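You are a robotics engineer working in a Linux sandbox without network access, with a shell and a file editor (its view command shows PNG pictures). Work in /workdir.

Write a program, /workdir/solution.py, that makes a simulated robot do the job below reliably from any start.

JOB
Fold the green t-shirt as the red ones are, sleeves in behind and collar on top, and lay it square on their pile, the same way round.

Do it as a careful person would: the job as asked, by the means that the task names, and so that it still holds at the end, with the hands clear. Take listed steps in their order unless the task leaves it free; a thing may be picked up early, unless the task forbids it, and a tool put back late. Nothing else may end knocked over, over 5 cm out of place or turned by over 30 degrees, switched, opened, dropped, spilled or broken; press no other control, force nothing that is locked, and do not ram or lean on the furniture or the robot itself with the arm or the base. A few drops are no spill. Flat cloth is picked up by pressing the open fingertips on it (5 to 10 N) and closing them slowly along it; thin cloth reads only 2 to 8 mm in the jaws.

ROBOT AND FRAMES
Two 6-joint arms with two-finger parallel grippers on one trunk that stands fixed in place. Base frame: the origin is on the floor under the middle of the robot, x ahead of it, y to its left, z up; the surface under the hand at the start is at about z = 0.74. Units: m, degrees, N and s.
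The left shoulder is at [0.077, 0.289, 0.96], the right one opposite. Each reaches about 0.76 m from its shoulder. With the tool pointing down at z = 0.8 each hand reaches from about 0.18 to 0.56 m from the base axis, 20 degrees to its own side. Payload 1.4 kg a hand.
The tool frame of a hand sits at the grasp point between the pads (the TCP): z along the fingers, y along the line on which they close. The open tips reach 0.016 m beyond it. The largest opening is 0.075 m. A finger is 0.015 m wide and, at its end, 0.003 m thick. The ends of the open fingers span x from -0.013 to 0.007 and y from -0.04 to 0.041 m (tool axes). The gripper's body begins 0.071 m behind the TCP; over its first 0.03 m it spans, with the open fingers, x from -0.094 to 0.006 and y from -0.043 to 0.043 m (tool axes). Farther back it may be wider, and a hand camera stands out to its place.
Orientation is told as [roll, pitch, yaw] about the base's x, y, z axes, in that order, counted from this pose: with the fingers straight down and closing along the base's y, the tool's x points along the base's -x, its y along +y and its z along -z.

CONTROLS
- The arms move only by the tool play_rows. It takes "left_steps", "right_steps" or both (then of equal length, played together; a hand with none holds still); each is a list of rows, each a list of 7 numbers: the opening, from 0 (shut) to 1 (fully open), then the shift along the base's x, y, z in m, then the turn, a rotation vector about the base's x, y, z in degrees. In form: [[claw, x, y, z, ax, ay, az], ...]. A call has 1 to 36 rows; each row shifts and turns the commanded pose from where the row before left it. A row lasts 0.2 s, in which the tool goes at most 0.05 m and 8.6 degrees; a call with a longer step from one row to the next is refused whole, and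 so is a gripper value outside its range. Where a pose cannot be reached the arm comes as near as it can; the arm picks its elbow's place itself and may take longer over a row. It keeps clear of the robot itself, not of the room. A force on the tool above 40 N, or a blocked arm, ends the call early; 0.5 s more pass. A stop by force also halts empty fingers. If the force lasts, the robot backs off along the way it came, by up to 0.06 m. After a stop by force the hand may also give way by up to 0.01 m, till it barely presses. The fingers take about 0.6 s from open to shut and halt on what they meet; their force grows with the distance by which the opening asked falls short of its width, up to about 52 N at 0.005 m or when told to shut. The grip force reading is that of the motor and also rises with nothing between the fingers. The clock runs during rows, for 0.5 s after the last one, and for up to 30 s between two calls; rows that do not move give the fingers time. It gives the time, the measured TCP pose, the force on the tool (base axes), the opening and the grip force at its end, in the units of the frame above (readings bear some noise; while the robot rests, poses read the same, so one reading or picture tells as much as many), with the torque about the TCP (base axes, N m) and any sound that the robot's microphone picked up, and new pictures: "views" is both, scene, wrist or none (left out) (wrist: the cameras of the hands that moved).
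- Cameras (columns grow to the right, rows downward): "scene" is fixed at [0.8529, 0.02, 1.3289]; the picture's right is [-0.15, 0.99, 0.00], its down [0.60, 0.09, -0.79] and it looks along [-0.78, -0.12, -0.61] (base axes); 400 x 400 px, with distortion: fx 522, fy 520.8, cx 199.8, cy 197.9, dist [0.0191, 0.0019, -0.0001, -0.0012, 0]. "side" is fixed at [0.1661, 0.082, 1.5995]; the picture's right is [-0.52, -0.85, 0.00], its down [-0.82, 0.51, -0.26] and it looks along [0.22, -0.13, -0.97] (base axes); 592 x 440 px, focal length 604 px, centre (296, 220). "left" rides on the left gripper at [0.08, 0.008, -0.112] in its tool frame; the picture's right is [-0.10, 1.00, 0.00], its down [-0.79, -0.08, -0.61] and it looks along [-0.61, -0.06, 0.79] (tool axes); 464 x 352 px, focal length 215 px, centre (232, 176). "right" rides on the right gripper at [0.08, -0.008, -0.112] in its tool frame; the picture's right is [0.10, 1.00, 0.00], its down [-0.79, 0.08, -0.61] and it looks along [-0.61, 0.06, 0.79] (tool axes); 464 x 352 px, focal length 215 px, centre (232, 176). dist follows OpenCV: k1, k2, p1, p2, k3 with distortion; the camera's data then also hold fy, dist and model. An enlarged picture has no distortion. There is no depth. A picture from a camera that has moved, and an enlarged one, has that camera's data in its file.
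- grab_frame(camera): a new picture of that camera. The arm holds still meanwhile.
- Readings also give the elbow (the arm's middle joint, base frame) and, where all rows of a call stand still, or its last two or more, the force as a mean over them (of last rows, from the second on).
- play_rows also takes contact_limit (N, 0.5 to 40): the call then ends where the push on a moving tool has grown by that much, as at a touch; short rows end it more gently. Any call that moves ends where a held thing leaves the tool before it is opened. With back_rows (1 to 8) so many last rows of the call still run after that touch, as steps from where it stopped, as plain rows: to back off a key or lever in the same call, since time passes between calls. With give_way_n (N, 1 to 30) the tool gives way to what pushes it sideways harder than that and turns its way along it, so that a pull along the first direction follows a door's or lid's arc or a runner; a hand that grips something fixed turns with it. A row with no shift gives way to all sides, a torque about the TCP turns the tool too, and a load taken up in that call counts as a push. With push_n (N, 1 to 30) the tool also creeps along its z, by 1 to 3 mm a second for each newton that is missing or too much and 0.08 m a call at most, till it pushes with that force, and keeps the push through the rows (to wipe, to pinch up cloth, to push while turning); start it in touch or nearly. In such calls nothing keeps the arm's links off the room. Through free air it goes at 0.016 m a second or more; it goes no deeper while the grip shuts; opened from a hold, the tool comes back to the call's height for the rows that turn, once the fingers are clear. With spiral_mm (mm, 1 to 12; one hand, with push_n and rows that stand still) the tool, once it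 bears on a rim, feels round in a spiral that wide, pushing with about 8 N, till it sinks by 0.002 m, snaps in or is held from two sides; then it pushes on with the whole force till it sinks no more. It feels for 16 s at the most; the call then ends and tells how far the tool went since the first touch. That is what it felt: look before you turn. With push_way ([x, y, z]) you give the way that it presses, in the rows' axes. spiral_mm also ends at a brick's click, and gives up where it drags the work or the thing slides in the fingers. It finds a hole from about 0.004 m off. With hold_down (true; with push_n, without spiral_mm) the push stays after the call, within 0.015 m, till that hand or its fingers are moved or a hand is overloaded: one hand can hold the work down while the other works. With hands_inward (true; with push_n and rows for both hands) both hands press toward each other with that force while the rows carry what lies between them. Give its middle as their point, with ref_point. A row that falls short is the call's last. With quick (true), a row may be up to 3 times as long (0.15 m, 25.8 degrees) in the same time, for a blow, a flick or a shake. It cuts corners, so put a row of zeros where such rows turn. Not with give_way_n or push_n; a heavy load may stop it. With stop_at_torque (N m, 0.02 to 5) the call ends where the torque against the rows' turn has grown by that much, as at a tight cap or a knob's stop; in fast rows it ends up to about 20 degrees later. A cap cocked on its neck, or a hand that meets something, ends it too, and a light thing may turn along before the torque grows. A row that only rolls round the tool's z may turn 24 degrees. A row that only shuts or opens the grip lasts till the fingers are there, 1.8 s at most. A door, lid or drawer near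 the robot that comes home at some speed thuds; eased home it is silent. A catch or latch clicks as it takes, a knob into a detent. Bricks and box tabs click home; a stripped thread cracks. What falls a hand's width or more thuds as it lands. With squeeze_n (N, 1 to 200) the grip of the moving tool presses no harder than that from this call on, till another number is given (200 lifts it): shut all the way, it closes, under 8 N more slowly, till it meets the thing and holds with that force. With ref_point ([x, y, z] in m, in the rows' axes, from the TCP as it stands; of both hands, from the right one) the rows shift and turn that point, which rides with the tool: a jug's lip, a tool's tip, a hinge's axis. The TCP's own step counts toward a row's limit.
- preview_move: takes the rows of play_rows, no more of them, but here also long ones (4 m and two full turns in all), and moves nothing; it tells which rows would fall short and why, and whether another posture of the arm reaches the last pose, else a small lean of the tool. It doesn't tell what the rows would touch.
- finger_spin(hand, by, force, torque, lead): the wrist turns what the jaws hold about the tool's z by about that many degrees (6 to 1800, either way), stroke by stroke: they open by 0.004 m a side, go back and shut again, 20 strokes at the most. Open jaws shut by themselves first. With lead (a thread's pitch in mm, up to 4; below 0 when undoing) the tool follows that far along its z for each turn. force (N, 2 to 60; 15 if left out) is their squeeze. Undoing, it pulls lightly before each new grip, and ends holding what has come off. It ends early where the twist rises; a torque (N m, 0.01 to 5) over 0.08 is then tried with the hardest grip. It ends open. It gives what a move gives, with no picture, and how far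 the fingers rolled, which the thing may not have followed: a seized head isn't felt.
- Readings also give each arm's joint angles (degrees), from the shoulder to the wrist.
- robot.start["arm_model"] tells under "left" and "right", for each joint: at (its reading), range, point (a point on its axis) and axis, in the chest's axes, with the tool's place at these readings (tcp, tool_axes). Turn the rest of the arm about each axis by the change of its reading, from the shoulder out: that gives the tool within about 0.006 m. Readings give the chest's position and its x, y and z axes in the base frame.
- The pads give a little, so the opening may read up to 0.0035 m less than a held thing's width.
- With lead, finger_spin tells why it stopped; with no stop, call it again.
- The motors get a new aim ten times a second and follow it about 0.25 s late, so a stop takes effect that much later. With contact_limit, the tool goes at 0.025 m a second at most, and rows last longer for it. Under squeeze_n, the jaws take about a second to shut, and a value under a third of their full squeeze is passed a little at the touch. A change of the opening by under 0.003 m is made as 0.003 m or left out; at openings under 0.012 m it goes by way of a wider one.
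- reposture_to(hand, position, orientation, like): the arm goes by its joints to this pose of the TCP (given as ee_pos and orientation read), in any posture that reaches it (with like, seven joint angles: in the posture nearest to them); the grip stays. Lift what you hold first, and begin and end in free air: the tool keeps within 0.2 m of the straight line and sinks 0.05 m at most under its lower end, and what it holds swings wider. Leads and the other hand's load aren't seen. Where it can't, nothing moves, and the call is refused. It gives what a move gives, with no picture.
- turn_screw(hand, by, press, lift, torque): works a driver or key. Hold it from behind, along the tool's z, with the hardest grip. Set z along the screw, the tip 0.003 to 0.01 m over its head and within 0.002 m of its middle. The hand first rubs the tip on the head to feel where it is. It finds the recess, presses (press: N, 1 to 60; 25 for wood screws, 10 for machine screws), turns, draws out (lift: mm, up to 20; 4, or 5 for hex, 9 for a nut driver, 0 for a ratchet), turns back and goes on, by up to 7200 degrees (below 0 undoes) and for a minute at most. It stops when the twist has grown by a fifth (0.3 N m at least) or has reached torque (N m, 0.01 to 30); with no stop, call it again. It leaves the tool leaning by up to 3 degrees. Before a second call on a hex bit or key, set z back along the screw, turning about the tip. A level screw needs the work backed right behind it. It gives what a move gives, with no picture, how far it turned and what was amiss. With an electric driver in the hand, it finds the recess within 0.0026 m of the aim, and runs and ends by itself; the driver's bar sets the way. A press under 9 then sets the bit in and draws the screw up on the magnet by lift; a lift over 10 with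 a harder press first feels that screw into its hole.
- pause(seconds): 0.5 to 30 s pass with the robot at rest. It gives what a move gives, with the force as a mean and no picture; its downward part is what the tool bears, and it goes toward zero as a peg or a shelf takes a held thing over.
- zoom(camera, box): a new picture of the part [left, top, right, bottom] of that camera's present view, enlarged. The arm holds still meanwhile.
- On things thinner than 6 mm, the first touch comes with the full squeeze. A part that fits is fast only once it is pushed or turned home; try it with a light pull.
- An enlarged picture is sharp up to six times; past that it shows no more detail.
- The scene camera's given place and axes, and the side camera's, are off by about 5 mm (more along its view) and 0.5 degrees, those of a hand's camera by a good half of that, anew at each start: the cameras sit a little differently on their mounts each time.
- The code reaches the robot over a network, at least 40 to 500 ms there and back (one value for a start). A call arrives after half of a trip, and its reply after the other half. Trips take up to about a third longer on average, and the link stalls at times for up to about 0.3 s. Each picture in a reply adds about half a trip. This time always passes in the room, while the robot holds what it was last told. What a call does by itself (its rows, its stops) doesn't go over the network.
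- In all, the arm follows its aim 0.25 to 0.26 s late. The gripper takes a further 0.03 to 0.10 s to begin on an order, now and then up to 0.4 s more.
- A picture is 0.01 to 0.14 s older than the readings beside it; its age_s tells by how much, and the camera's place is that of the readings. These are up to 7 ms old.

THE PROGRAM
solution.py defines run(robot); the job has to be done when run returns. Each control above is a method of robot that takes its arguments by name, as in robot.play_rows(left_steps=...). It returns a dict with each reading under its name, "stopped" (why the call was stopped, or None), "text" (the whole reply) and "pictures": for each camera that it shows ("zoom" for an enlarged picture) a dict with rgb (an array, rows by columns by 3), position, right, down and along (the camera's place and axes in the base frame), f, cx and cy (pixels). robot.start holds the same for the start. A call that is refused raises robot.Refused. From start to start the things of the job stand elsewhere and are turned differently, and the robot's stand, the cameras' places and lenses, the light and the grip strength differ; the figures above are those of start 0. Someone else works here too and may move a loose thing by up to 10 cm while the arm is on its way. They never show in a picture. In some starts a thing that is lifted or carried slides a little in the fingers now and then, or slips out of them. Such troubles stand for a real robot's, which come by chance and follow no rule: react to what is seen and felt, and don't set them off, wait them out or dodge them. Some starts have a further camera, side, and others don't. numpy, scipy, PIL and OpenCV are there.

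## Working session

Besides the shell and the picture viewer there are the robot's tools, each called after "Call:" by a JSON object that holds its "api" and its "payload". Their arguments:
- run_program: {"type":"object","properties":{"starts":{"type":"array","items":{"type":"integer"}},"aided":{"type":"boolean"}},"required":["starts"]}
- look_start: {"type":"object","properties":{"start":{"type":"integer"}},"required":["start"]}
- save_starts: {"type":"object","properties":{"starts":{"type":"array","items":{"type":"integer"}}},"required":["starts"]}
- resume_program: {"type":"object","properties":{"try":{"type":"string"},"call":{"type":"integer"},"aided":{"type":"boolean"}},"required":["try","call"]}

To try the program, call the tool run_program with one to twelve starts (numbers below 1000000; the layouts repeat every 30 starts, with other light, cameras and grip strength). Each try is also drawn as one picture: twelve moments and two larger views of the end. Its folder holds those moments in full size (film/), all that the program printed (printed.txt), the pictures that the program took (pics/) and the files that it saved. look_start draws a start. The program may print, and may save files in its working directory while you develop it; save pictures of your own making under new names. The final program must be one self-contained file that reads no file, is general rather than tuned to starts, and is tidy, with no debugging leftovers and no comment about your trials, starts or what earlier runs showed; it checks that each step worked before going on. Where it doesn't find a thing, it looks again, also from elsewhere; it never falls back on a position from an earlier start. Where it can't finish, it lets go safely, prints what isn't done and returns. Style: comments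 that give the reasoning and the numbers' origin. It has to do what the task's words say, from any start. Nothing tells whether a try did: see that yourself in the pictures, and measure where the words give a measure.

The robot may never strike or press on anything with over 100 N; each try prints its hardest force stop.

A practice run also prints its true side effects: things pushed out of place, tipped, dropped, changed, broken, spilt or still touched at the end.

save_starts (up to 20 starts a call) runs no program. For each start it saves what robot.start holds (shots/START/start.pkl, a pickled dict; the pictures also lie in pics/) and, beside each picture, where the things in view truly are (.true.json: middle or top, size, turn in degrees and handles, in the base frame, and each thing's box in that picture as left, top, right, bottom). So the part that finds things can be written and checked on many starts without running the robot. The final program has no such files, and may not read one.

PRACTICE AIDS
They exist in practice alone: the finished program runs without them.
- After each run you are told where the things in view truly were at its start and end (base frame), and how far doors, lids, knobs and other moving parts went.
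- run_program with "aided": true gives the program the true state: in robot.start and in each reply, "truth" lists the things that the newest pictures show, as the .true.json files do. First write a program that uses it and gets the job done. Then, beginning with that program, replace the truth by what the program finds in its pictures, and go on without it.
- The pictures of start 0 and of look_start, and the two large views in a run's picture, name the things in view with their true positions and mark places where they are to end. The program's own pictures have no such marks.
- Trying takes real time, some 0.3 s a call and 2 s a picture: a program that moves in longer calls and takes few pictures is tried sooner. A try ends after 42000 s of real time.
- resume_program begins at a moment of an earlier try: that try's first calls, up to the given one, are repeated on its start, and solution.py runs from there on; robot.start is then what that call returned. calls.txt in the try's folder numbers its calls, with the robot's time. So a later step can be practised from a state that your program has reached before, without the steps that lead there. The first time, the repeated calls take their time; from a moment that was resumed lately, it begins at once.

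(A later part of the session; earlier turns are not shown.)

```bash
cd /workdir; cat src/e_work.py; cat exp/e12.py; cat tools/mk.sh
```

```text
# ---------------------------------------------------------------- the work place

# Postures for the first look round: high, low and far, with the wrist turned
# each way, so that every joint's offset shows. They keep within 0.47 m of the
# robot's middle, since walls aren't known yet, and the hands 0.25 m apart.
LOOK_ROUND = np.array([
    [22, 10, 89, 79, 90, 6], [18, 24, 80, 70, 90, 30], [4, 10, 70, 85, 70, 100], [4, 30, 60, 86, 90, 110],
    [-10, 25, 70, 80, 65, 90], [-22, 8, 88, 82, 90, 35], [0, -11, 91, 80, 90, 0], [8, 40, 56, 60, 90, 0],
    [15, 22, 94, 60, 100, -35], [20, 10, 70, 85, 110, -70], [10, 20, 65, 85, 120, -90], [10, 30, 60, 86, 90, -110],
    [-15, 23, 76, 72, 90, -40], [20, 5, 88, 84, 90, 20]], float)
PRESS = 7           # N on the cloth, the middle of what the task names
HOVER = 0.08        # the fingertips travel this high, clear of a heap
OPENING = 0.4       # 30 mm, which gathers a small fold and not a bunch
UPRIGHT = (0, 0)
PILE_TOP = TABLE + 0.042
PILE_FACE = TABLE + 0.032    # the height at which the upper shirt is widest


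class Outlooks:
    """The postures from which a hand can look at the table, to choose from."""

    def __init__(self, rig, hand, sample):
        self.rig, self.hand, shapes = rig, hand, []
        for out, z in itertools.product((0.2, 0.28, 0.36, 0.44, 0.52), (0.92, 0.99, 1.06, 1.13)):
            q = rig.reach(hand, at(SHOULDER[hand] + [out, 0, 0], z), 0)
            wrists = [(90, 0), (90, 45), (90, -45), (90, 90), (90, -90), (65, 90), (115, -90), (45, 90), (135, -90)]
            shapes += [np.r_[0, q[1:4], wrist] for wrist in wrists if q is not None]
        p0, R0 = forward(hand, sample.q)
        poses = [forward(hand, q) for q in shapes]
        C = np.array([p + R @ R0.T @ (sample.C - p0) for p, R in poses]) - SHOULDER[hand]
        R = np.array([R @ R0.T @ sample.R for _, R in poses])
        swings = np.arange(-70, 71, 10)
        self.q = np.vstack([np.add(shapes, [swing, 0, 0, 0, 0, 0]) for swing in swings])
        self.C = np.vstack([C @ rz(-SIDE[hand] * swing).T for swing in swings]) + SHOULDER[hand]
        self.R = np.vstack([rz(-SIDE[hand] * swing) @ R for swing in swings])
        self.K = sample.K
        self.free = cv2.erode(cv2.fillPoly(np.ones_like(sample.free), [View.GRIPPER], 0), disc(14), borderValue=0)

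    def best(self, xy, have, other):
        """The posture that adds most to how well the points are seen, and how well that is."""
        sight = np.c_[xy, np.full(len(xy), TABLE)] - self.C[:, None]
        h = sight @ self.R @ self.K.T
        u, v = np.moveaxis((h[..., :2] / np.maximum(h[..., 2:], 0.01)).astype(int), -1, 0)
        well = self.free[v.clip(0, len(self.free) - 1), u.clip(0, self.free.shape[1] - 1)] * (h[..., 2] > 0)
        well = np.maximum(have, well * (0.5 + 0.5 / (1 + 2 * (sight[..., :2]**2).sum(2) / sight[..., 2]**2)))
        travel = np.abs(self.q - self.rig.aim[self.hand]).max(1)
        for k in np.argsort(travel / 3000 - well.mean(1)):
            if self.rig.allowed(self.hand, self.q[k]) and gap({self.hand: self.q[k], OTHER[self.hand]: other}) > 0.1:
                return self.q[k], well[k]
        raise Trouble("no place to look from")


class Bench:
    """The robot at its table: looking, pinching and carrying."""

    def __init__(self, robot):
        self.rig = rig = Rig(robot)
        self.misses = 0     # pinches in a row that have failed
        rig.reset(dict.fromkeys(HANDS, LOOK_ROUND[0]))
        views = []
        for q in LOOK_ROUND:
            rig.move({hand: [q] for hand in HANDS}, 0.45, dict.fromkeys(HANDS, OPENING), rest=1)
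            views += [rig.view(hand) for hand in HANDS]
        count = rig.calibrate(views + [rig.view(name) for name in ("scene", "side") if name in robot.start["pictures"]])
        self.size_up(views)
        # The look round keeps close to the robot, and may miss the table's end beyond the pile.
        self.outlooks = {hand: Outlooks(rig, hand, next(v for v in views if v.camera == hand)) for hand in HANDS}
        beyond = Box(self.pile.centre, 0, (0.45, 0.55)) if self.pile else Box(self.table.centre, self.table.yaw, self.table.size + 0.3)
        views += self.views_of(area(beyond, 0.08), HANDS)
        self.size_up(views)
        if self.pile is None:
            raise Trouble("the pile of red shirts is nowhere to be seen")
        corners = self.table.corners()
        low, high = np.maximum(corners.min(0) - 0.1, (-0.1, -0.95)), np.minimum(corners.max(0) + 0.1, (0.95, 0.8))
        self.grid = Grid((low + high) / 2, (high - low) / 2, 0.003)
        self.top = TopView(views, self.grid, slant=1)
        trace("room", count, rig.shift, vars(self.table), vars(self.pile), views=views, x=rig.calibration.x, table=self.table, pile=self.pile)
        self.touch_table(HANDS)

    def size_up(self, views):
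        rig = self.rig
        self.table = find_table(views)
        self.pile = find_pile(views, Grid((0.5, 0), (0.6, 1), 0.004), PILE_FACE)
        rig.block, rig.walls = self.pile and (self.pile, PILE_TOP), []
        # A wall may stand at any side of the table but those which the robot reaches over.
        for k in range(4):
            normal = way(self.table.yaw + 90 * k)
            point = self.table.centre - normal * self.table.size[k % 2] / 2
            if min((SHOULDER[hand][:2] - point) @ normal for hand in HANDS) > 0.2:
                rig.walls.append((point, normal))

    def touch_table(self, hands):
        """Pictures leave the fingertips' height some millimetres in doubt; a touch settles it."""
        rig, spots = self.rig, {}
        xy = self.grid.xy[::8, ::8].reshape(-1, 2).astype(float)
        room = np.minimum(self.table.depth(xy), -self.pile.depth(xy))
        room = np.minimum(room, norm(xy - self.top.outline.mean(0)) - 0.17)
        for hand in hands:
            merit = np.minimum(room, 0.12) - 0.3 * norm(xy - SHOULDER[hand][:2] - [0.33, -0.08 * SIDE[hand]])
            for k in np.argsort(-merit)[:40:4]:
                found = self.plan({hand: Grip(xy[k], heading(xy[k] - SHOULDER[hand][:2]), 30)}, {hand: [(at(xy[k], TABLE + HOVER), 0, UPRIGHT)]})
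                if found and room[k] > 0.03:
                    spots.update(found)
                    break
        if len(spots) == 2 and gap({hand: spot.above(0) for hand, spot in spots.items()}) < 0.06:
            for hand in hands:
                self.touch_table([hand])
        elif spots:
            rig.travel({**self.idle(), **{hand: spot.above(HOVER) for hand, spot in spots.items()}})
            rig.move({hand: [spot.above(0.025)] for hand, spot in spots.items()})
            rig.move({hand: [spot.above(-0.018)] for hand, spot in spots.items()}, 0.025, rest=1)
            for hand, spot in spots.items():
                miss = rig.tip(hand)[2] - rig.tip(hand, spot.above(0))[2]
                trace("touch", hand, spot.xy, spot.tilt, miss)
                rig.shift[hand][2] -= np.clip(miss, -0.015, 0.015)
            rig.move({hand: [spot.above(HOVER)] for hand, spot in spots.items()}, 0.35)

    def views_of(self, xy, hands):
        """Pictures from where the points xy are seen best."""
        rig, views, well = self.rig, [], np.zeros(len(xy))
        for _ in range(3):
            postures = dict(rig.aim, **{hand: PARKED for hand in hands})
            for hand in sorted(hands, key=lambda hand: norm(xy.mean(0) - SHOULDER[hand][:2])):
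                postures[hand], well = self.outlooks[hand].best(xy, well, postures[OTHER[hand]])
            rig.travel({hand: postures[hand] for hand in hands}, dict.fromkeys(hands, OPENING), rest=1)
            views += [rig.view(hand) for hand in hands]
            if (well > 0).mean() > 0.95:
                break
        return views

    def look(self, xy, hands=HANDS, z=TABLE + 0.003, tag="look", whole=True):
        """A top view of the shirt, which is expected about the points xy.
        With `whole`, the hands go on to where its outline leaves their pictures."""
        views = self.views_of(xy, hands)
        top = TopView(views, self.grid, z)
        if whole and top.area < 0.005:
            views += self.views_of(area(self.table, 0.12), HANDS)
            top = TopView(views, self.grid, z)
        if whole and len(top.unseen()) > 4:
            views += self.views_of(np.vstack([top.unseen()[::3], top.rim[::12]]), HANDS)
            top = TopView(views, self.grid, z)
        trace(tag, len(views), round(top.area, 4), views=views, outline=top.outline, z=z, tips={h: self.rig.tip(h) for h in HANDS})
        self.top = top
        return top

    def spots(self, hand, grip):
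        """The ways in which a hand can stand for a grip, best first. The tilt is across the
        closing line, so that both tips lie on the cloth; beyond 40 degrees the camera would too."""
        out, found = heading(grip.xy - SHOULDER[hand][:2]), []
        for turn, half in itertools.product(np.linspace(-grip.stray, grip.stray, 2 * math.ceil(grip.stray / 15) + 1), (-180, 0, 180)):
            yaw = out + wrap(grip.yaw + turn - out, 180) + half
            if abs(yaw - out) > grip.wrist or grip.tilt and abs(wrap(yaw - grip.yaw)) > 90:
                continue
            tilt, _ = self.rig.least_tilt(hand, at(grip.xy, grip.z + 0.02), lambda tilt: stance(yaw, tilt * way(yaw)), grip.tilt, 40)
            if tilt is not None:
                spot = Spot(self.rig, hand, grip, yaw, tilt + 2 * (tilt > grip.tilt), abs(turn) + tilt)
                found += [spot] * spot.possible()
        return sorted(found, key=lambda spot: spot.cost)

    def route(self, spot, stations):
        """Postures for stations, each a point, a turn since the pinch and a lean."""
        return [self.rig.reach(spot.hand, point, spot.yaw + turn, lean) for point, turn, lean in stations]

    def idle(self):
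        """Where each arm waits while the other works: swung aside, unless it holds something."""
        rig = self.rig
        return {hand: rig.aim[hand] if rig.holds(hand) else
                next((q for q in (PARKED - [swing, 0, 0, 0, 0, 0] for swing in (35, 20)) if rig.allowed(hand, q)), PARKED) for hand in HANDS}

    def plan(self, grips, stations):
        """Spots for the grips from which the hands can go through their stations, or None."""
        options = []
        for hand, grip in grips.items():
            if self.table.depth(grip.xy) < 0.012:
                return None
            options.append([])
            for spot in self.spots(hand, grip)[:14]:
                route = self.route(spot, stations[hand])
                if any(q is None for q in route):
                    break
                point, turn, _ = stations[hand][-1]
                twist = max(0, abs(spot.yaw + turn - heading(point - SHOULDER[hand])) - WRIST_TURN)
                options[-1].append((spot.cost + grip.strict * twist, spot, [spot.above(HOVER), spot.above(0), *route]))
        for choice in sorted(itertools.product(*options), key=lambda choice: sum(cost for cost, _, _ in choice))[:80]:
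            routes = {spot.hand: route for _, spot, route in choice}
            over = {**self.idle(), **{hand: route[0] for hand, route in routes.items()}}
            if gap(over) > CLEAR and self.rig.keep_clear(routes, over):
                return {spot.hand: spot for _, spot, _ in choice}
        return None

    def hover(self, spots):
        """Goes over the spots and moves them to where the hands' own cameras now show the cloth."""
        rig = self.rig
        rig.travel({**self.idle(), **{hand: spot.above(HOVER) for hand, spot in spots.items()}},
                   {hand: spot.grip.opening for hand, spot in spots.items()}, rest=1)
        views = {hand: rig.view(hand) for hand in spots}
        drifts = {hand: self.top.drift(views[hand], spot.xy) for hand, spot in spots.items()}
        trace("hover", drifts, {h: rig.lag(h) for h in spots}, views=list(views.values()), marks=[s.xy for s in spots.values()], outline=self.top.outline)
        for hand, (shift, differs) in drifts.items():
            # In free air the arms end within 6 mm of their aim; far more would make the way down a blow.
            if norm(rig.lag(hand)) > 0.016:
                raise Trouble("a hand doesn't get over the cloth")
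            # From so close by, the edges of a thick fold or a heap seem some centimetres out of
            # place. If a second look from above found the cloth there again, that is the reason.
            thick, unlike = self.top.z > TABLE + 0.01, max(norm(shift) / 0.025, differs / 0.12)
            if unlike > 1 + 0.6 * thick + self.misses:
                raise Miss("the cloth isn't where it was seen")
            if unlike < 1 and not thick:
                spots[hand] = spots[hand].moved(shift)

    def pinch(self, spots):
        """Presses the open fingertips on the cloth and closes them slowly along it."""
        rig, rows = self.rig, {}
        self.hover(spots)
        for hand, spot in spots.items():
            # The last steps are short, since a touch at more than 3 cm/s is a knock.
            rows[hand] = [spot.above(height) for height in (0.05, 0.028, 0.015, 0.007, 0.002, -0.002)]
            push = strain(hand, rows[hand][-1], [0, 0, -PRESS])
            rows[hand] += [rows[hand][-1] + share * push for share in [0.2, 0.5, *np.linspace(0.75, 1.1, 7)]]
        closing = np.r_[[1] * 9, 0.75, 0.5, 0.25, 0, 0, 0]
        rig.play(rows, {hand: closing * spot.grip.opening for hand, spot in spots.items()})
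        trace("pinched", {h: (rig.tip(h), s.xy, round(s.yaw), float(s.tilt), float(rig.width(h))) for h, s in spots.items()})
        # Over 15 mm is more than all the shirt's layers, so that something else is in the jaws.
        if not all(spot.grip.least <= rig.width(hand) < 0.015 for hand, spot in spots.items()):
            rig.play({hand: [spot.above(height) for height in (0, 0, 0.002, 0.006, 0.02, 0.05, HOVER)] for hand, spot in spots.items()},
                     {hand: spot.grip.opening for hand, spot in spots.items()})
            raise Miss("the fingers missed the cloth")

    def carry(self, spots, stations, speed):
        self.rig.move({hand: self.route(spot, stations[hand]) for hand, spot in spots.items()}, speed)

    def let_go(self, spots, stations, away=(0, 0)):
        """Opens at the last station, then draws the fingers off by `away` and up."""
        rows = {}
        for hand, spot in spots.items():
            point, turn, lean = stations[hand][-1]
            steps = ((0, 0.001), (0, 0.002), (0.15, 0.004), (0.6, 0.012), (1, 0.035), (1, 0.07), (1, 0.11))
            rows[hand] = [self.rig.aim[hand]]
            for share, rise in steps:
                # The drawing off is given up where it would take the hand out of its room.
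                fits = [q for q in self.route(spot, [(point + at(np.multiply(away, share * k), rise), turn, lean) for k in (1, 0)])
                        if q is not None and np.abs(q - rows[hand][-1]).max() < 22]
                rows[hand].append(fits[0] if fits else rows[hand][-1])
        count = next((n for n in (7, 6) if self.rig.keep_clear({hand: route[1:n + 1] for hand, route in rows.items()})), 5)
        self.rig.play({hand: route[1:count + 1] for hand, route in rows.items()}, {hand: spot.grip.opening for hand, spot in spots.items()})

    def stand_back(self):
        """Sets down whatever is held and parks both arms, however they were left."""
        rig = self.rig
        drops = {hand: TABLE + 0.09 - rig.tip(hand)[2] for hand in HANDS if rig.holds(hand) and rig.tip(hand)[2] > TABLE + 0.1}
        if drops:
            rig.shove(drops)
        rig.shove(dict.fromkeys(HANDS, 0.005), 0.6)
        rig.shove({hand: max(0, TABLE + 0.16 - rig.tip(hand)[2]) for hand in HANDS})
        for hand in sorted(HANDS, key=lambda hand: -rig.tip(hand)[2]):
            rig.reset({hand: PARKED})


class Grip:
    """A place to pinch, with the fingers closing across `yaw` or up to `stray` off that.
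    `strict` says how bad it is if the wrist can't turn all the way with the cloth."""

    def __init__(self, xy, yaw, stray=90, z=TABLE, opening=OPENING, strict=0.5, tilt=0, least=0.001):
        self.xy, self.yaw, self.stray, self.z, self.opening, self.strict, self.tilt = xy, yaw, stray, z, opening, strict, tilt
        self.least = least
        self.wrist = 180 if tilt else WRIST_TURN + 5


class Spot:
    """A grip with the hand's stance over it."""

    def __init__(self, rig, hand, grip, yaw, tilt, cost):
        self.rig, self.hand, self.grip, self.xy, self.yaw, self.tilt, self.cost = rig, hand, grip, grip.xy, yaw, tilt, cost

    def above(self, height):
        """The posture with the tips' lower corner (10 mm off their middle) so high above the point."""
        p = at(self.xy, self.grip.z + height + 0.01 * math.sin(math.radians(self.tilt)))
        most = self.tilt if height <= 0.02 else self.tilt + 12
        return self.rig.least_tilt(self.hand, p, lambda tilt: stance(self.yaw, tilt * way(self.yaw)), self.tilt, most)[1]

    def possible(self):
        return all(self.above(height) is not None for height in (0, -0.02, 0.02, 0.028, 0.05, HOVER))

    def moved(self, shift):
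        """This spot shifted, as far as the arm can follow."""
        for share, more in itertools.product((1, 0.5), (0, 5)):
            spot = Spot(self.rig, self.hand, self.grip, self.yaw, self.tilt + more, self.cost)
            spot.xy = self.xy + share * shift
            if spot.possible():
                return spot
        return self
ROUND=[((1-math.cos(a))/2,math.sin(a)) for a in np.radians([30,60,90,120,150,180])]
LOWRUN=[(0.07,0.5),(0.2,0.85),(0.38,1),(0.58,0.8),(0.76,0.4),(0.9,0.1),(1,0)]
ORDER=[0,3,12,1,9,5,4,8,13,17,27,2]
@guarded
def run(robot):
    V=variant(robot);K=ORDER.index(V) if V in ORDER else V%12
    OPT.update(edge=K%3!=2,edge2=K%2==0,hem=0.022,slack={'left':0.005,'right':(0.045,0.035)[K%2]},drop=(0.012,0.025)[K//2%2],lean=(20,40)[K//4%2],
               arc=(ROUND,LOWRUN)[K%2],neck=(0.014,0.011)[K//2%2],rise=(0.55,0.7)[K%2],over=0.04,back=(0,0,12)[K%3],
               straight=(0.24,0.12)[K//3%2],lift=0.042,mass=0.012,fine=0.009)
    J=Job(robot);trace('variant',{k:v for k,v in OPT.items() if k!='arc'},OPT['arc'] is LOWRUN)
    for n in range(15):
        if len(J.history)>=9 and J.history[-1] not in ('over','strip','half','pile','nudge'): break
        if 'pile' in J.history and J.history[-1] not in ('pile','nudge'): break
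        try:
            if J.advance():
                q=J.rig.reach("right", at(J.pile.world([-0.1, 0.22]), 0.86), -70, 20 * way(-70))
                if q is not None: J.rig.travel({"right":q}, rest=1)
                snap(J.rig, "end", ("side", "right"));return
        except Miss as t: trace('MISS',t)
        except Trouble as t:
            trace('TROUBLE',t);snap(J.rig,'trouble');J.stand_back()
#!/bin/bash
# usage: mk.sh exp/file.py   (dev build: src/*.py + harness + experiment)
cd /workdir; (echo "import os;os.environ['OPENBLAS_NUM_THREADS']='1'"; cat src/*.py tools/dev.py "$@") > solution.py; python3 -c "import ast;ast.parse(open('solution.py').read())"; date
```

```bash
cd /workdir; cat src/d_see.py src/d_shirt.py
```

```text
# ---------------------------------------------------------------- seeing

def disc(radius):
    return cv2.getStructuringElement(cv2.MORPH_ELLIPSE, (2 * round(radius) + 1,) * 2)


def colours(view):
    """Green cloth, red cloth, wood and white print. The bounds lie midway between the
    log green/red of red cloth (-0.9), of wood (-0.25) and of green cloth (0.4)."""
    green_red, green_blue, light = chroma(view.rgb)
    green = (green_red > 0.05) & (green_blue > 0.16)
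    red = (green_red < -0.58) & (green_blue < 0.25)
    wood = (green_red > -0.55) & (green_red <= 0.05) & (green_blue > 0.24) & (light > 3.6)
    white = (green_red > -0.3) & (green_blue < 0.16) & (light > 4.6)
    return np.dstack([green, red, wood, white]).astype(np.float32)


def patch(mask, grid, gap):
    """The largest piece of a mask, with gaps and holes (the print) closed."""
    mask = cv2.morphologyEx(mask.astype(np.uint8), cv2.MORPH_OPEN, disc(1))
    mask = cv2.morphologyEx(mask, cv2.MORPH_CLOSE, disc(gap / 2 / grid.step))
    contours, _ = cv2.findContours(mask, cv2.RETR_EXTERNAL, cv2.CHAIN_APPROX_NONE)
    if not contours:
        return mask > 0, np.zeros((0, 2))
    contour = max(contours, key=cv2.contourArea)
    return cv2.fillPoly(np.zeros_like(mask), [contour], 1) > 0, grid.to_xy(contour[:, 0])


def even_outline(outline, step=0.005):
    """An outline smoothed and in even steps, with its outward normals."""
    closed = np.vstack([outline, outline[:1]])
    along = np.r_[0, np.cumsum(norm(np.diff(closed, axis=0)))]
    stops = np.arange(0, along[-1], step)
    points = gaussian_filter1d(np.c_[[np.interp(stops, along, x) for x in closed.T]].T, 0.8, axis=0, mode="wrap")
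    normals = turned(unit(np.roll(points, -2, 0) - np.roll(points, 2, 0)), 90)
    return points, normals * np.sign(((points - points.mean(0)) * normals).sum())


class TopView:
    """Several pictures laid onto one level plane. Steep and near ones count most, as they
    misplace raised cloth least. Colours that are none of the known ones don't count."""

    def __init__(self, views, grid, z=TABLE + 0.003, slant=1.7):
        self.views, self.grid, self.z = views, grid, z
        votes, total = np.zeros(grid.shape + (4,), np.float32), np.zeros(grid.shape, np.float32)
        for view in views:
            weight = view.sees(grid, slant, z) / ((0.2 + view.slant(grid)**2) * (view.C[2] - z))**2
            votes += view.warp(colours(view), grid, z) * weight[..., None]
            total += weight
        known = votes[..., :3].sum(2)
        self.seen = total > 0
        self.green, self.red, self.wood = np.moveaxis(votes[..., :3] > 0.5 * known[..., None] + 1e-6, -1, 0)
        self.white = votes[..., 3] > 0.5 * total + 1e-6
        amid = cv2.morphologyEx(self.green.astype(np.uint8), cv2.MORPH_CLOSE, disc(0.03 / grid.step)) > 0
        self.shirt, self.outline = patch(self.green | self.white & amid, grid, 0.008)
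        self.area = self.shirt.sum() * grid.step**2
        self.printed = (cv2.erode(self.shirt.astype(np.uint8), disc(0.012 / grid.step)) > 0) & (self.white | self.wood)
        self.rim, self.normals = even_outline(self.outline) if self.area > 0.001 else np.zeros((2, 0, 2))

    def unseen(self):
        """Points just outside the shirt's outline that no picture shows."""
        beyond = self.rim + 0.012 * self.normals
        return beyond[~self.grid.look_up(self.seen, beyond)]

    def inward(self, tip):
        """The direction from a point of the outline into the cloth, and how much of the
        ground round that point is cloth: a half at an edge, a quarter at a corner."""
        cloth = self.grid.xy[self.shirt]
        near = cloth[norm(cloth - tip) < 0.045]
        return unit(near.mean(0) - tip), len(near) * self.grid.step**2 / (math.pi * 0.045**2)

    def creases(self):
        """The area of sharp dark lines inside the outline, where one layer ends on another."""
        grid = Grid((self.rim.min(0) + self.rim.max(0)) / 2, np.ptp(self.rim, axis=0).max() / 2, 0.001)
        view = max(self.views, key=lambda v: (v.sees(grid, 1.7, self.z) / ((0.2 + v.slant(grid)**2) * (v.C[2] - self.z))**2).mean())
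        green = (view.warp(colours(view)[..., 0], grid, self.z) > 0.9) & view.sees(grid, 3, self.z)
        light = view.warp(chroma(view.rgb)[2], grid, self.z)
        dark = cv2.morphologyEx(np.where(green, light, np.median(light[green])), cv2.MORPH_BLACKHAT, disc(10)) > 0.3
        plain = cv2.erode(grid.fill(self.outline), disc(10), borderValue=0) & cv2.erode(green.astype(np.uint8), disc(3))
        return (dark * plain).sum() * grid.step**2

    def drift(self, view, xy):
        """How far from here a close view shows the cloth round xy, and what share
        of that neighbourhood still differs once this shift is allowed for."""
        near, wide = Grid(xy, 0.07, 0.002), Grid(xy, 0.11, 0.002)
        green, red, wood, _ = np.moveaxis(view.warp(colours(view), near, self.z), -1, 0)
        heed = view.sees(near, 2, self.z) * np.exp(-(norm(near.xy - xy) / 0.045)**2)
        heed = heed / (heed.sum() + 1)
        expected = cv2.GaussianBlur(self.grid.look_up(self.shirt, wide.xy).astype(np.float32), (0, 0), 1)
        differs = (heed * green).sum() + cv2.matchTemplate(expected, np.float32(heed * (red + wood - green)), cv2.TM_CCORR)
        shifts = Grid((0, 0), 0.04, 0.002).to_xy(np.dstack(np.meshgrid(np.arange(41), np.arange(41)))) * -1
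        best = np.unravel_index((differs + 0.8 * norm(shifts)).argmin(), differs.shape)
        return shifts[best], differs[best]


class Box:
    """A rectangle on the table; `size` is along `yaw` and across it."""

    def __init__(self, centre, yaw, size):
        self.centre, self.yaw, self.size = np.asarray(centre, float), yaw, np.asarray(size, float)

    def local(self, xy):
        return turned(np.asarray(xy)[..., :2] - self.centre, -self.yaw)

    def world(self, uv):
        return turned(uv, self.yaw) + self.centre

    def depth(self, xy):
        """How far inside the points lie; below 0 outside."""
        return (self.size / 2 - np.abs(self.local(xy))).min(-1)

    def corners(self):
        return self.world(np.array([[1, 1], [1, -1], [-1, -1], [-1, 1]]) * self.size / 2)


def area(box, step=0.06):
    """Points all over a Box."""
    u, v = (np.linspace(-side / 2, side / 2, int(side / step) + 2) for side in box.size)
    return box.world(np.dstack(np.meshgrid(u, v)).reshape(-1, 2))


def best_run(values):
    """First and last-plus-one index of the stretch with the greatest sum, and that sum."""
    total = np.r_[0, np.cumsum(values)]
    gain = total - np.minimum.accumulate(total)
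    end = int(gain.argmax())
    return int(total[:end + 1].argmin()), end, gain[end]


def find_table(views):
    """The rectangle on which nearly all views agree to see wood or cloth. The floor has
    a like colour, but lies lower, so that the views disagree about it."""
    grid = Grid((0.5, 0), 1.1, 0.008)
    votes, total = np.zeros(grid.shape, np.float32), np.zeros(grid.shape, np.float32)
    for view in views:
        seen = view.sees(grid, 3)
        votes += view.warp(colours(view)[..., :3].sum(2), grid) * seen
        total += seen
    score = cv2.morphologyEx(votes / (total + 0.01), cv2.MORPH_CLOSE, disc(3)) - 0.85
    middle, found = (np.array(grid.shape) - 1) / 2, []
    for yaw in range(-45, 45):
        upright = cv2.warpAffine(score, cv2.getRotationMatrix2D(middle, -yaw, 1), grid.shape, borderValue=-1)
        left, right, _ = best_run(np.maximum(upright, -0.03).sum(0))
        for _ in range(2):
            top, bottom, _ = best_run(upright[:, left:right].sum(1))
            left, right, gain = best_run(upright[top:bottom].sum(0))
        centre = (middle - np.array([top + bottom - 1, left + right - 1]) / 2) * grid.step
        found.append((gain, yaw, centre, np.array([bottom - top, right - left]) * grid.step))
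    _, yaw, centre, size = max(found, key=lambda fit: fit[0])
    return Box(grid.to_xy(middle) + turned(centre, yaw), yaw, size)


def find_pile(views, grid, z):
    """The red pile as a Box whose yaw points to the collars, or None."""
    top = TopView(views, grid, z, 2.5)
    mask, outline = patch(top.red, grid, 0.03)
    if mask.sum() * grid.step**2 < 0.02:
        return None
    _, size, angle = cv2.minAreaRect(outline.astype(np.float32))
    pile = Box(outline.mean(0), angle + 90 * (size[1] > size[0]), (0, 0))
    # The outermost hundredth on each side is left out, as rounded corners and fringes lie there.
    low, high = np.percentile(pile.local(grid.xy[mask]), [1, 99], axis=0)
    pile = Box(pile.world((low + high) / 2), pile.yaw, (high - low) / 0.98)
    # The print is on the chest, below the collar, and runs on round the fold.
    printed = pile.local(grid.xy[(pile.depth(grid.xy) > 0.012) & mask & ~top.red])
    if len(printed) and printed[:, 0].mean() > 0:
        pile.yaw += 180
    pile.yaw = wrap(pile.yaw)
    return pile


# ---------------------------------------------------------------- the shirt's shape
# The flat shirt, as measured in top views: u runs from the hem to the collar, v to the side.

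HEM_CORNER = np.array([0, 0.152])
ARMPIT = np.array([0.252, 0.155])
CUFF = np.array([0.25, 0.198])
SLEEVE_TIP = np.array([0.335, 0.236])
SHOULDER_SEAM = np.array([0.392, 0.13])
COLLAR_TIP = np.array([0.428, 0.048])
NECK = np.array([0.412, 0])
PRINT = np.array([0.25, 0])
HALF_OUTLINE = [("hem", np.zeros(2)), ("side", HEM_CORNER), ("sleeve", ARMPIT), ("sleeve", CUFF), ("sleeve", SLEEVE_TIP),
                ("shoulder", SHOULDER_SEAM), ("neck", COLLAR_TIP), (None, NECK)]
FLAT = np.array([p for _, p in HALF_OUTLINE] + [p * [1, -1] for _, p in HALF_OUTLINE[-2:0:-1]])


def flat_rim():
    """Points 1 cm apart round the flat shirt, their outward normals and what they belong to."""
    points, normals, parts = [], [], []
    for side in (1, -1):
        for (part, a), (_, b) in zip(HALF_OUTLINE, HALF_OUTLINE[1:]):
            count = round(norm(b - a) / 0.01)
            points += [(a + (b - a) * (k + 0.5) / count) * [1, side] for k in range(count)]
            normals += [turned(unit(b - a), 90) * [1, side]] * count
            parts += [part + "+-"[side < 0]] * count
    return np.array(points), np.array(normals), np.array(parts)


RIM, RIM_NORMALS, RIM_PARTS = flat_rim()


class Lie(Box):
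    """A way in which the flat shirt may lie, fitted to as much of an outline as it explains.
    With `about`, a place on the shirt, only the rim near that place counts."""

    def __init__(self, centre, yaw, top, about=None):
        super().__init__(centre, yaw, (0, 0))
        self.top = top
        heed = np.ones(len(RIM)) if about is None else np.exp(-(norm(RIM - about) / 0.13)**2)
        for slack in (0.028, 0.021, 0.017, 0.014, 0.014, 0.014):
            rim, out = self.world(RIM), turned(RIM_NORMALS, self.yaw)
            apart = norm(rim[:, None] - top.rim) + 0.04 * (1 - out @ top.normals.T)
            self.fits = np.exp(-(apart.min(1) / slack)**2)
            pivot = heed @ rim / heed.sum()
            slopes = np.c_[out, (turned(rim - pivot, 90) * out).sum(1)]
            misses = ((top.rim[apart.argmin(1)] - rim) * out).sum(1)
            step = np.linalg.solve(slopes.T @ (slopes * (heed * self.fits)[:, None]) + np.diag([0.3, 0.3, 0.01]),
                                   slopes.T @ (misses * heed * self.fits))
            self.centre = pivot + step[:2] + turned(self.centre - pivot, math.degrees(step[2]))
            self.yaw = wrap(self.yaw + math.degrees(step[2]))
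        self.share = heed @ self.fits / heed.sum()
        # The length of rim that is found, less a charge for cloth outside the shirt's shape.
        beyond = (top.shirt & (top.grid.fill(self.world(FLAT)) == 0)).sum() * top.grid.step**2
        self.merit = 0.01 * self.fits.sum() - 12 * beyond

    def near(self, place):
        """The fit round one place. A pleat across the chest brings the two ends up to 9 cm closer."""
        slides = np.array([0, 0.03, 0.06, 0.09]) * np.sign(PRINT[0] - place[0])
        return max((Lie(self.world([slide, 0]), self.yaw, self.top, place) for slide in slides), key=lambda fit: fit.share)

    def shows(self, *parts):
        """How much of these parts' rim is found in the outline, from 0 to 1."""
        return self.fits[np.isin(RIM_PARTS, parts)].mean()

    def corner(self, place, outward, within):
        """The outline's outermost point near a corner of the shirt, or None."""
        rim = self.local(self.top.rim)
        near = np.flatnonzero(norm(rim - place) < within)
        return self.top.rim[near[(rim[near] @ outward).argmax()]] if len(near) else None

    def hem_corner(self, side):
        return self.corner(HEM_CORNER * [1, side], [-1, 0.6 * side], 0.09)

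    def sleeve_tip(self, side):
        return self.corner(SLEEVE_TIP * [1, side], [0.5, side], 0.1)

    def print_shows(self):
        """The area of print on the chest."""
        return (np.abs(self.local(self.top.grid.xy[self.top.printed]) - PRINT) < 0.11).all(1).sum() * self.top.grid.step**2


def find_lies(top):
    """The likely ways in which the shirt lies, best first. Each pair of a rim point and an
    outline point that face the same way votes for a place; the best are then refined."""
    points, normals = top.rim, top.normals
    corner, found = points.mean(0) - 0.6, []
    for yaw in range(0, 360, 6):
        i, j = np.nonzero(turned(RIM_NORMALS, yaw) @ normals.T > 0.94)
        cells = ((points[j] - turned(RIM[i], yaw) - corner) / 0.008).astype(int).clip(0, 149)
        votes = np.bincount(cells[:, 0] * 150 + cells[:, 1], minlength=150**2).reshape(150, 150)
        votes = cv2.GaussianBlur(votes.astype(np.float32), (0, 0), 1)
        found.append((votes.max(), corner + 0.008 * (np.array(divmod(votes.argmax(), 150)) + 0.5), yaw))
    peaks = [fit for k, fit in enumerate(found) if fit[0] >= max(found[k - 1][0], found[(k + 1) % 60][0])]
    lies = [Lie(centre, yaw, top) for _, centre, yaw in sorted(peaks, key=lambda fit: -fit[0])[:10]]
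    return sorted(lies, key=lambda lie: -lie.merit)
```

```bash
cd /workdir; cat src/a_arm.py src/c_rig.py
```

```text
import itertools
import math
import re

import cv2
import numpy as np
from scipy.ndimage import gaussian_filter1d
from scipy.spatial.transform import Rotation

TABLE = 0.74        # height of the table top, as the task gives it
HANDS = ("left", "right")
SIDE = {"left": 1, "right": -1}
OTHER = {"left": "right", "right": "left"}


class Trouble(Exception):
    """A step did not work; the text says which."""


class Miss(Trouble):
    """The cloth was not taken up. It lies as it did, and the hands are above it."""


# ---------------------------------------------------------------- geometry

def rx(deg):
    c, s = math.cos(math.radians(deg)), math.sin(math.radians(deg))
    return np.array([[1, 0, 0], [0, c, -s], [0, s, c]])


def ry(deg):
    c, s = math.cos(math.radians(deg)), math.sin(math.radians(deg))
    return np.array([[c, 0, s], [0, 1, 0], [-s, 0, c]])


def rz(deg):
    c, s = math.cos(math.radians(deg)), math.sin(math.radians(deg))
    return np.array([[c, -s, 0], [s, c, 0], [0, 0, 1]])


def turned(points, deg):
    """Points in the plane, turned about the origin."""
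    return np.asarray(points, float) @ rz(deg)[:2, :2].T


def heading(v):
    return math.degrees(math.atan2(v[1], v[0]))


def way(deg):
    return turned([1, 0], deg)


def wrap(deg, period=360):
    return (deg + period / 2) % period - period / 2


def norm(v):
    return np.linalg.norm(v, axis=-1)


def unit(v):
    return v / (norm(v)[..., None] + 1e-12)


def at(xy, z):
    return np.array([xy[0], xy[1], z])


# ---------------------------------------------------------------- the arms
# Link sizes and joint ranges are those of robot.start["arm_model"], with its
# empty third joint left out. Both arms are alike but for the joints' signs.

LOW = np.array([-148, -88, 2, -88, 2, -118])
HIGH = np.array([173, 118, 175, 88, 178, 118])
UPPER_ARM = 0.264
FOREARM = np.array([0.245, 0, 0.06])
WRIST = 0.074
TOOL = np.array([0.044, 0, 0.1663])     # from the wrist's centre to the TCP
FLANGE = np.array([[0, 0, 1], [0, 1, 0], [-1, 0, 0]])
TIP = np.array([-0.003, 0, 0.016])      # from the TCP to the middle of the fingertips
CAMERA = np.array([0.08, 0, -0.112])    # from the TCP to the hand's camera
DOWN = np.diag([-1, 1, -1])             # tool axes with the fingers straight down
SHOULDER = {hand: np.array([0.06, 0.3 * SIDE[hand], 0.96]) for hand in HANDS}


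def chain(hand, q):
    """Shoulder, elbow, both wrist joints and TCP, and the tool's axes."""
    R = rz(-SIDE[hand] * q[0])
    shoulder = SHOULDER[hand] + 0.02 * R[:, 0]
    R = R @ ry(q[1])
    elbow = shoulder + UPPER_ARM * R[:, 2]
    R = R @ ry(q[2] - 90)
    wrist = elbow + R @ FOREARM
    R = R @ ry(q[3])
    centre = wrist + WRIST * R[:, 0]
    R = R @ rz(SIDE[hand] * (q[4] - 90)) @ rx(-SIDE[hand] * q[5]) @ FLANGE
    return np.array([shoulder, elbow, wrist, centre, centre + R @ TOOL]), R


def forward(hand, q):
    joints, R = chain(hand, q)
    return joints[-1], R


def inverse(hand, p, R):
    """Joint angles (elbow up) for a tool pose; None where the arm is too short."""
    w = p - R @ TOOL - SHOULDER[hand]
    azimuth = heading(w)
    M = rz(-azimuth) @ R @ FLANGE.T
    pitch = (math.atan2(-M[2, 0], M[0, 0]) + math.pi / 2) % math.tau - math.pi / 2
    out = math.hypot(w[0], w[1]) - 0.02 - WRIST * math.cos(pitch)
    up = w[2] + WRIST * math.sin(pitch)
    d, fore = math.hypot(out, up), math.hypot(*FOREARM)
    if not 0.03 < d < UPPER_ARM + fore:
        return None
    lift = math.atan2(out, up) - math.acos((UPPER_ARM**2 + d * d - fore**2) / (2 * UPPER_ARM * d))
    bend = math.acos((d * d - UPPER_ARM**2 - fore**2) / (2 * UPPER_ARM * fore))
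    bend += math.atan2(FOREARM[2], FOREARM[0])
    s = SIDE[hand]
    return np.degrees([-s * math.radians(azimuth), lift, bend, pitch - lift - bend + math.pi / 2,
                       math.pi / 2 + s * math.asin(max(-1, min(1, M[1, 0]))),
                       -s * math.atan2(-M[1, 2], M[1, 1])])


def lever(hand, q):
    """How hard the arm's own weight turns each joint, about 1 at full stretch."""
    (shoulder, elbow, wrist, _, tcp), R = chain(hand, q)
    out = rz(-SIDE[hand] * q[0])[:, 0]
    mass = tcp - R @ [0.044, 0, 0.09]
    return np.array([0, (mass + 0.5 * elbow - 1.5 * shoulder) @ out / 0.5, (mass - elbow) @ out / 0.3,
                     (mass - wrist) @ out / 0.15, math.cos(math.radians(q[4])), 0])


# Balls (tool axes, radius) round the fingers, the housing and the camera.
GRIPPER_BALLS = np.array([
    [0, 0, 0.01, 0.02], [0, 0.035, -0.045, 0.018], [0, -0.035, -0.045, 0.018], [-0.044, 0, -0.11, 0.054],
    [-0.005, 0.045, -0.09, 0.02], [-0.005, -0.045, -0.09, 0.02], [-0.085, 0.045, -0.095, 0.015],
    [-0.085, -0.045, -0.095, 0.015], [0.085, 0, -0.12, 0.025]])


def body(hand, q):
    """Balls (centres, radii) that cover the gripper, the wrist, the arm back to
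    the shoulder and, last, the motor that stands out from the wrist."""
    (shoulder, elbow, wrist, centre, tcp), R = chain(hand, q)
    motor = centre + 0.065 * rz(-SIDE[hand] * q[0]) @ ry(q[1] + q[2] + q[3] - 90)[:, 2]
    arm = [centre, *np.linspace(wrist, elbow, 5), *np.linspace(elbow, shoulder, 5)[1:], motor]
    return np.vstack([tcp + GRIPPER_BALLS[:, :3] @ R.T, arm]), np.r_[GRIPPER_BALLS[:, 3], [0.06] * 10, 0.028]


def gap(postures):
    """The least distance between the two arms."""
    (a, a_radii), (b, b_radii) = (body(hand, postures[hand]) for hand in HANDS)
    return (norm(a[:, None] - b) - a_radii[:, None] - b_radii).min()


def strain(hand, q, force):
    """How far beyond q the motors must aim for the fingertips to push with `force`.
    The joints are springs: 80 N m a radian in the arm, 10 in the wrist."""
    def tip(q):
        p, R = forward(hand, q)
        return p + R @ TIP
    travel = np.array([tip(q + step) - tip(q) for step in np.eye(6) * 0.01]) / math.radians(0.01)
    return np.degrees(travel @ force / [80, 80, 80, 10, 10, 10])


# ---------------------------------------------------------------- moving

# The platform that bears the arms: its front, top and half width, and how far each ball
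# of `body` must keep from it. These are the bounds at which preview_move objects.
PLATFORM = np.array([0.175, 0.93, 0.45])
PLATFORM_MARGINS = np.array([0.025, 0, 0, 0.072, 0, 0, 0, 0, 0.016, 0.072, 0.05, 0.05, 0.05, 0])
WRIST_TURN = 105    # the last joint's range, less what its offset may take
CLEAR = 0.02        # the gap between the arms below which the robot may refuse to go on
PARKED = np.array([-5, -5, 95, 80, 90, 0], float)      # high, drawn in, before its own shoulder


def stance(yaw, lean):
    """Tool axes for fingers closing across `yaw`, their tips swung toward `lean` by its length in degrees."""
    return Rotation.from_rotvec([lean[1], -lean[0], 0], degrees=True).as_matrix() @ rz(yaw) @ DOWN


class Rig:
    """The robot with its calibration. Postures (q) are joint readings;
    poses are the true place of the fingertips and the tool's true axes."""

    def __init__(self, robot):
        self.robot, self.reply = robot, robot.start
        self.calibration = Calibration()
        self.shift = {hand: np.zeros(3) for hand in HANDS}
        self.aim = {hand: self.posture(hand) for hand in HANDS}     # what the motors were last told
        self.doubt = 0                                              # how far off that may be
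        self.grip = {hand: float(self.width(hand) > 0.02) for hand in HANDS}
        self.mounts = {hand: self.mount(hand, robot.start["pictures"][hand]) for hand in HANDS}
        self.walls = []     # pairs of a point on the wall and its normal into the room
        self.block = None   # the pile's Box and the height of its top

    def posture(self, hand):
        return np.delete(self.reply[hand + "_joint angles"], 2)

    def width(self, hand):
        return self.reply[hand + "_gripper_width"]

    def holds(self, hand):
        """Shut fingers read 0 with nothing between them, and 1 mm or more with a single hem."""
        return self.grip[hand] == 0 and self.width(hand) > 0.0006

    def pose(self, hand, q=None):
        q = self.posture(hand) if q is None else q
        p, R = forward(hand, q + self.calibration.offset(hand, q))
        return p + R @ TIP + self.shift[hand], R

    def tip(self, hand, q=None):
        return self.pose(hand, q)[0]

    def allowed(self, hand, q):
        """Inside the joints' ranges, short of the straight elbow (where small steps
        swing the joints), off the robot's own platform, the table and the pile, and 3 cm off the walls."""
        if (q < LOW + 2.5).any() or (q > HIGH - 2.5).any() or q[2] < 33:
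            return False
        centres, radii = body(hand, q)
        beyond = (np.c_[centres[:, 0], centres[:, 2], np.abs(centres[:, 1])] - PLATFORM)[:len(PLATFORM_MARGINS)]
        beyond[8, 1] += 0.06    # the camera is let closer to the platform's top
        if (norm(beyond.clip(0)) + beyond.max(1).clip(None, 0) < PLATFORM_MARGINS).any():
            return False
        if (centres[3:, 2] - radii[3:]).min() < min(TABLE, centres[0, 2]):
            return False
        if self.block and ((self.block[0].depth(centres) > -radii) & (centres[:, 2] - radii < self.block[1]))[3:].any():
            return False
        return self.off_walls(centres, radii) > 0.03

    def off_walls(self, centres, radii):
        return min((((centres[:, :2] - point) @ normal - radii).min() for point, normal in self.walls), default=1)

    def solve(self, hand, p, R):
        """The posture for a true pose, or None."""
        q = inverse(hand, p - R @ TIP - self.shift[hand], R)
        if q is None:
            return None
        q = q - self.calibration.offset(hand, q)
        return q if self.allowed(hand, q) else None

    def least_tilt(self, hand, p, axes, least, most):
        """The least tilt for which `axes(tilt)` can be had at p, with its posture."""
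        step = 8
        for tilt in np.r_[np.arange(least, most, step), most]:
            q = self.solve(hand, p, axes(tilt))
            if q is not None:
                while tilt > least and step > 1:
                    step /= 2
                    less = self.solve(hand, p, axes(tilt - step))
                    tilt, q = (tilt, q) if less is None else (tilt - step, less)
                return tilt, q
        return None, None

    def reach(self, hand, p, yaw, lean=(0, 0)):
        """A posture for carrying, or None. `yaw` and `lean` are kept as far as the arm allows:
        far off the tips have to swing outward, and close to the robot inward."""
        q = self.solve(hand, p, stance(yaw, lean))
        if q is not None:
            return q
        out = heading(p - SHOULDER[hand])
        yaw = out + np.clip(yaw - out, -WRIST_TURN, WRIST_TURN)
        for share, most in itertools.product((1, 0.6, 0) if any(lean) else (0,), (110, -30)):
            swing = way(out) * np.sign(most)
            q = self.least_tilt(hand, p, lambda tilt: stance(yaw, np.multiply(lean, share) + tilt * swing), 0, abs(most))[1]
            if q is not None:
                return q
        return None

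    def calibrate(self, views):
        count = self.calibration.fit(views)
        self.shift = {hand: self.calibration.shift(hand) for hand in HANDS}
        return count

    def mount(self, hand, picture):
        """Where a picture puts the camera, in the axes of the hand as it was last read."""
        p, R = forward(hand, self.posture(hand))
        return R.T @ (picture["position"] - p)

    def view(self, camera):
        """A picture is older than the place given with it, so it only counts once the hand has come to rest."""
        for _ in range(4):
            picture = self.robot.grab_frame(camera=camera)["pictures"][camera]
            if camera not in HANDS or norm(self.mount(camera, picture) - self.mounts[camera]) < 0.003:
                break
            trace("moving", camera, self.mount(camera, picture) - self.mounts[camera])
            self.reply = self.robot.pause(seconds=0.5)
        view = self.calibration.place(View(camera, picture, self.posture(camera) if camera in HANDS else None))
        for hand in set(HANDS) - {camera}:
            view.hide(*body(hand, self.posture(hand)))
        return view

    def rows(self, hand, postures, grips):
        poses = [forward(hand, q) for q in (self.aim[hand], *postures)]
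        return [[float(grip), *(p1 - p0).tolist(), *Rotation.from_matrix(R1 @ R0.T).as_rotvec(degrees=True).tolist()]
                for (p0, R0), (p1, R1), grip in zip(poses, poses[1:], grips)]

    def play(self, postures, grips=None):
        """Plays one row for each posture (hand -> list). Rows are steps, so one that falls short
        leaves the aim that much in doubt; past 12 mm in all, going on could end in a blow.
        A hand that has lost its cloth goes on; one that has met something does not."""
        count, first = len(next(iter(postures.values()))), 0
        grips = {hand: np.broadcast_to((grips or {}).get(hand, self.grip[hand]), count) for hand in postures}
        while first < count:
            last = min(first + 36, count)
            steps = {hand + "_steps": self.rows(hand, postures[hand][first:last], grips[hand][first:last]) for hand in postures}
            rows = np.vstack(list(steps.values()))
            length = max(norm(rows[:, 1:4]).max() / 0.0495, norm(rows[:, 4:]).max() / 8.5)
            if length > 3:
                raise Trouble("a step is too long")
            self.reply = self.robot.play_rows(quick=bool(length > 1), **steps)
            text, stopped = self.reply["text"], self.reply["stopped"]
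            cut = re.search(r"(?:out of reach|stopped).*?row (\d+)", text)
            first = first + max(1, int(cut[1])) if cut else last
            self.doubt += sum(float(short) + 0.002 for short in re.findall(r"short by ([\d.]+) m", text))
            for hand in postures:
                self.aim[hand] = self.posture(hand) if stopped else postures[hand][first - 1]
                self.grip[hand] = float(grips[hand][first - 1])
            if re.search("force|blocked", str(stopped)) or self.doubt > 0.012:
                raise Trouble("an arm was held up on its way")

    def reset(self, postures):
        """Sends the arms to postures outright and not in steps, so that their aim is known again."""
        for hand, q in postures.items():
            p, R = forward(hand, q)
            self.reply = self.robot.reposture_to(hand=hand, position=p.tolist(), like=np.insert(q, 2, 0).tolist(),
                                                 orientation=Rotation.from_matrix(R @ DOWN).as_euler("xyz", degrees=True).tolist())
            self.aim[hand] = self.posture(hand) if self.reply["stopped"] else q
            trace("reset", hand, self.posture(hand) - q)
        self.doubt = 0

    def shove(self, rises, grip=None):
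        """Moves hands (hand -> m) straight up or down, from wherever they are."""
        count = max(3, math.ceil(max(map(abs, rises.values())) / 0.02))
        self.grip.update({} if grip is None else dict.fromkeys(rises, grip))
        self.reply = self.robot.play_rows(**{hand + "_steps": [[self.grip[hand], 0, 0, float(rise) / count, 0, 0, 0]] * count
                                             for hand, rise in rises.items()})

    def lag(self, hand):
        """How far the fingertips are from where they were told to be."""
        return self.tip(hand, self.aim[hand]) - self.tip(hand)

    def spaced(self, routes, speed):
        """Routes (hand -> equally many postures) cut into rows at about `speed` m/s.
        The joints go straight from posture to posture, so they stay in their ranges."""
        if any(q is None for route in routes.values() for q in route):
            raise Trouble("a place on the way is out of reach")
        routes = {hand: np.array([self.aim[hand], *route]) for hand, route in routes.items()}
        knots = np.arange(len(next(iter(routes.values()))))
        fine = np.linspace(0, knots[-1], 4 * knots[-1] + 1)
        rows = np.full(len(fine) - 1, 1e-4)
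        for hand, route in routes.items():
            poses = [forward(hand, q) for q in np.array([np.interp(fine, knots, joint) for joint in route.T]).T]
            tips = np.array([p + R @ TIP for p, R in poses]) + self.shift[hand]
            shift, sinks = norm(np.diff(tips, axis=0)), -np.diff(tips[:, 2])
            # The last centimetres above the table go slowly, since a touch at over 3 cm/s is a knock.
            rows = np.maximum(rows, sinks / (0.2 * (0.03 + 3 * (tips[1:, 2] - TABLE - 0.005).clip(0))))
            turns = Rotation.from_matrix([R for _, R in poses])
            turn = np.degrees((turns[1:] * turns[:-1].inv()).magnitude())
            rows = np.maximum(rows, np.maximum(shift / (0.2 * speed), turn / min(20, max(8, 45 * speed))))
        clock = np.r_[0, np.cumsum(rows)]
        stops = np.interp(np.linspace(0, clock[-1], math.ceil(clock[-1]) + 1)[1:], clock, fine)
        return {hand: list(np.array([np.interp(stops, knots, joint) for joint in route.T]).T)
                for hand, route in routes.items()}

    def move(self, routes, speed=0.24, grips=None, rest=0):
        self.play({hand: path + path[-1:] * rest for hand, path in self.spaced(routes, speed).items()}, grips)

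    def keep_clear(self, routes, start=None):
        """Whether the arms keep clear of each other and of the walls along the routes."""
        def room(both):
            return min(gap(dict(zip(HANDS, both))), *(self.off_walls(*body(*arm)) for arm in zip(HANDS, both)))
        count = len(next(iter(routes.values())))
        start = dict(self.aim, **(start or {}))
        knots = np.stack([[start[hand], *routes.get(hand, [start[hand]] * count)] for hand in HANDS], 1)
        least = min(CLEAR, room(knots[0]) - 1e-6)
        return all(room(both) >= least for a, b in zip(knots, knots[1:])
                   for both in np.linspace(a, b, math.ceil(np.abs(b - a).max() / 12) + 1)[1:])

    def travel(self, goals, grips=None, rest=0):
        """Takes empty hands to postures: straight, one after the other, or by way of parking."""
        if self.doubt and not any(self.holds(hand) for hand in HANDS):
            self.reset(dict(self.aim))
        goals = dict(self.aim, **goals)
        ways = {}
        for hand, goal in goals.items():
            here, halfway = self.aim[hand], [(self.aim[hand] + goal) / 2]
            ways[hand] = [halfway + [goal], [goal, goal], [here, goal]] + [[PARKED, goal]] * (not self.holds(hand))
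        for picks in sorted(itertools.product(*(range(len(ways[hand])) for hand in HANDS)), key=sum):
            routes = {hand: ways[hand][pick] for hand, pick in zip(HANDS, picks)}
            routes = {hand: route for hand, route in routes.items() if np.abs(np.array(route) - self.aim[hand]).max() > 0}
            if not routes:
                return
            if self.keep_clear(routes):
                return self.move(routes, 0.45, grips, rest)
        raise Trouble("the arms are in each other's way")
```

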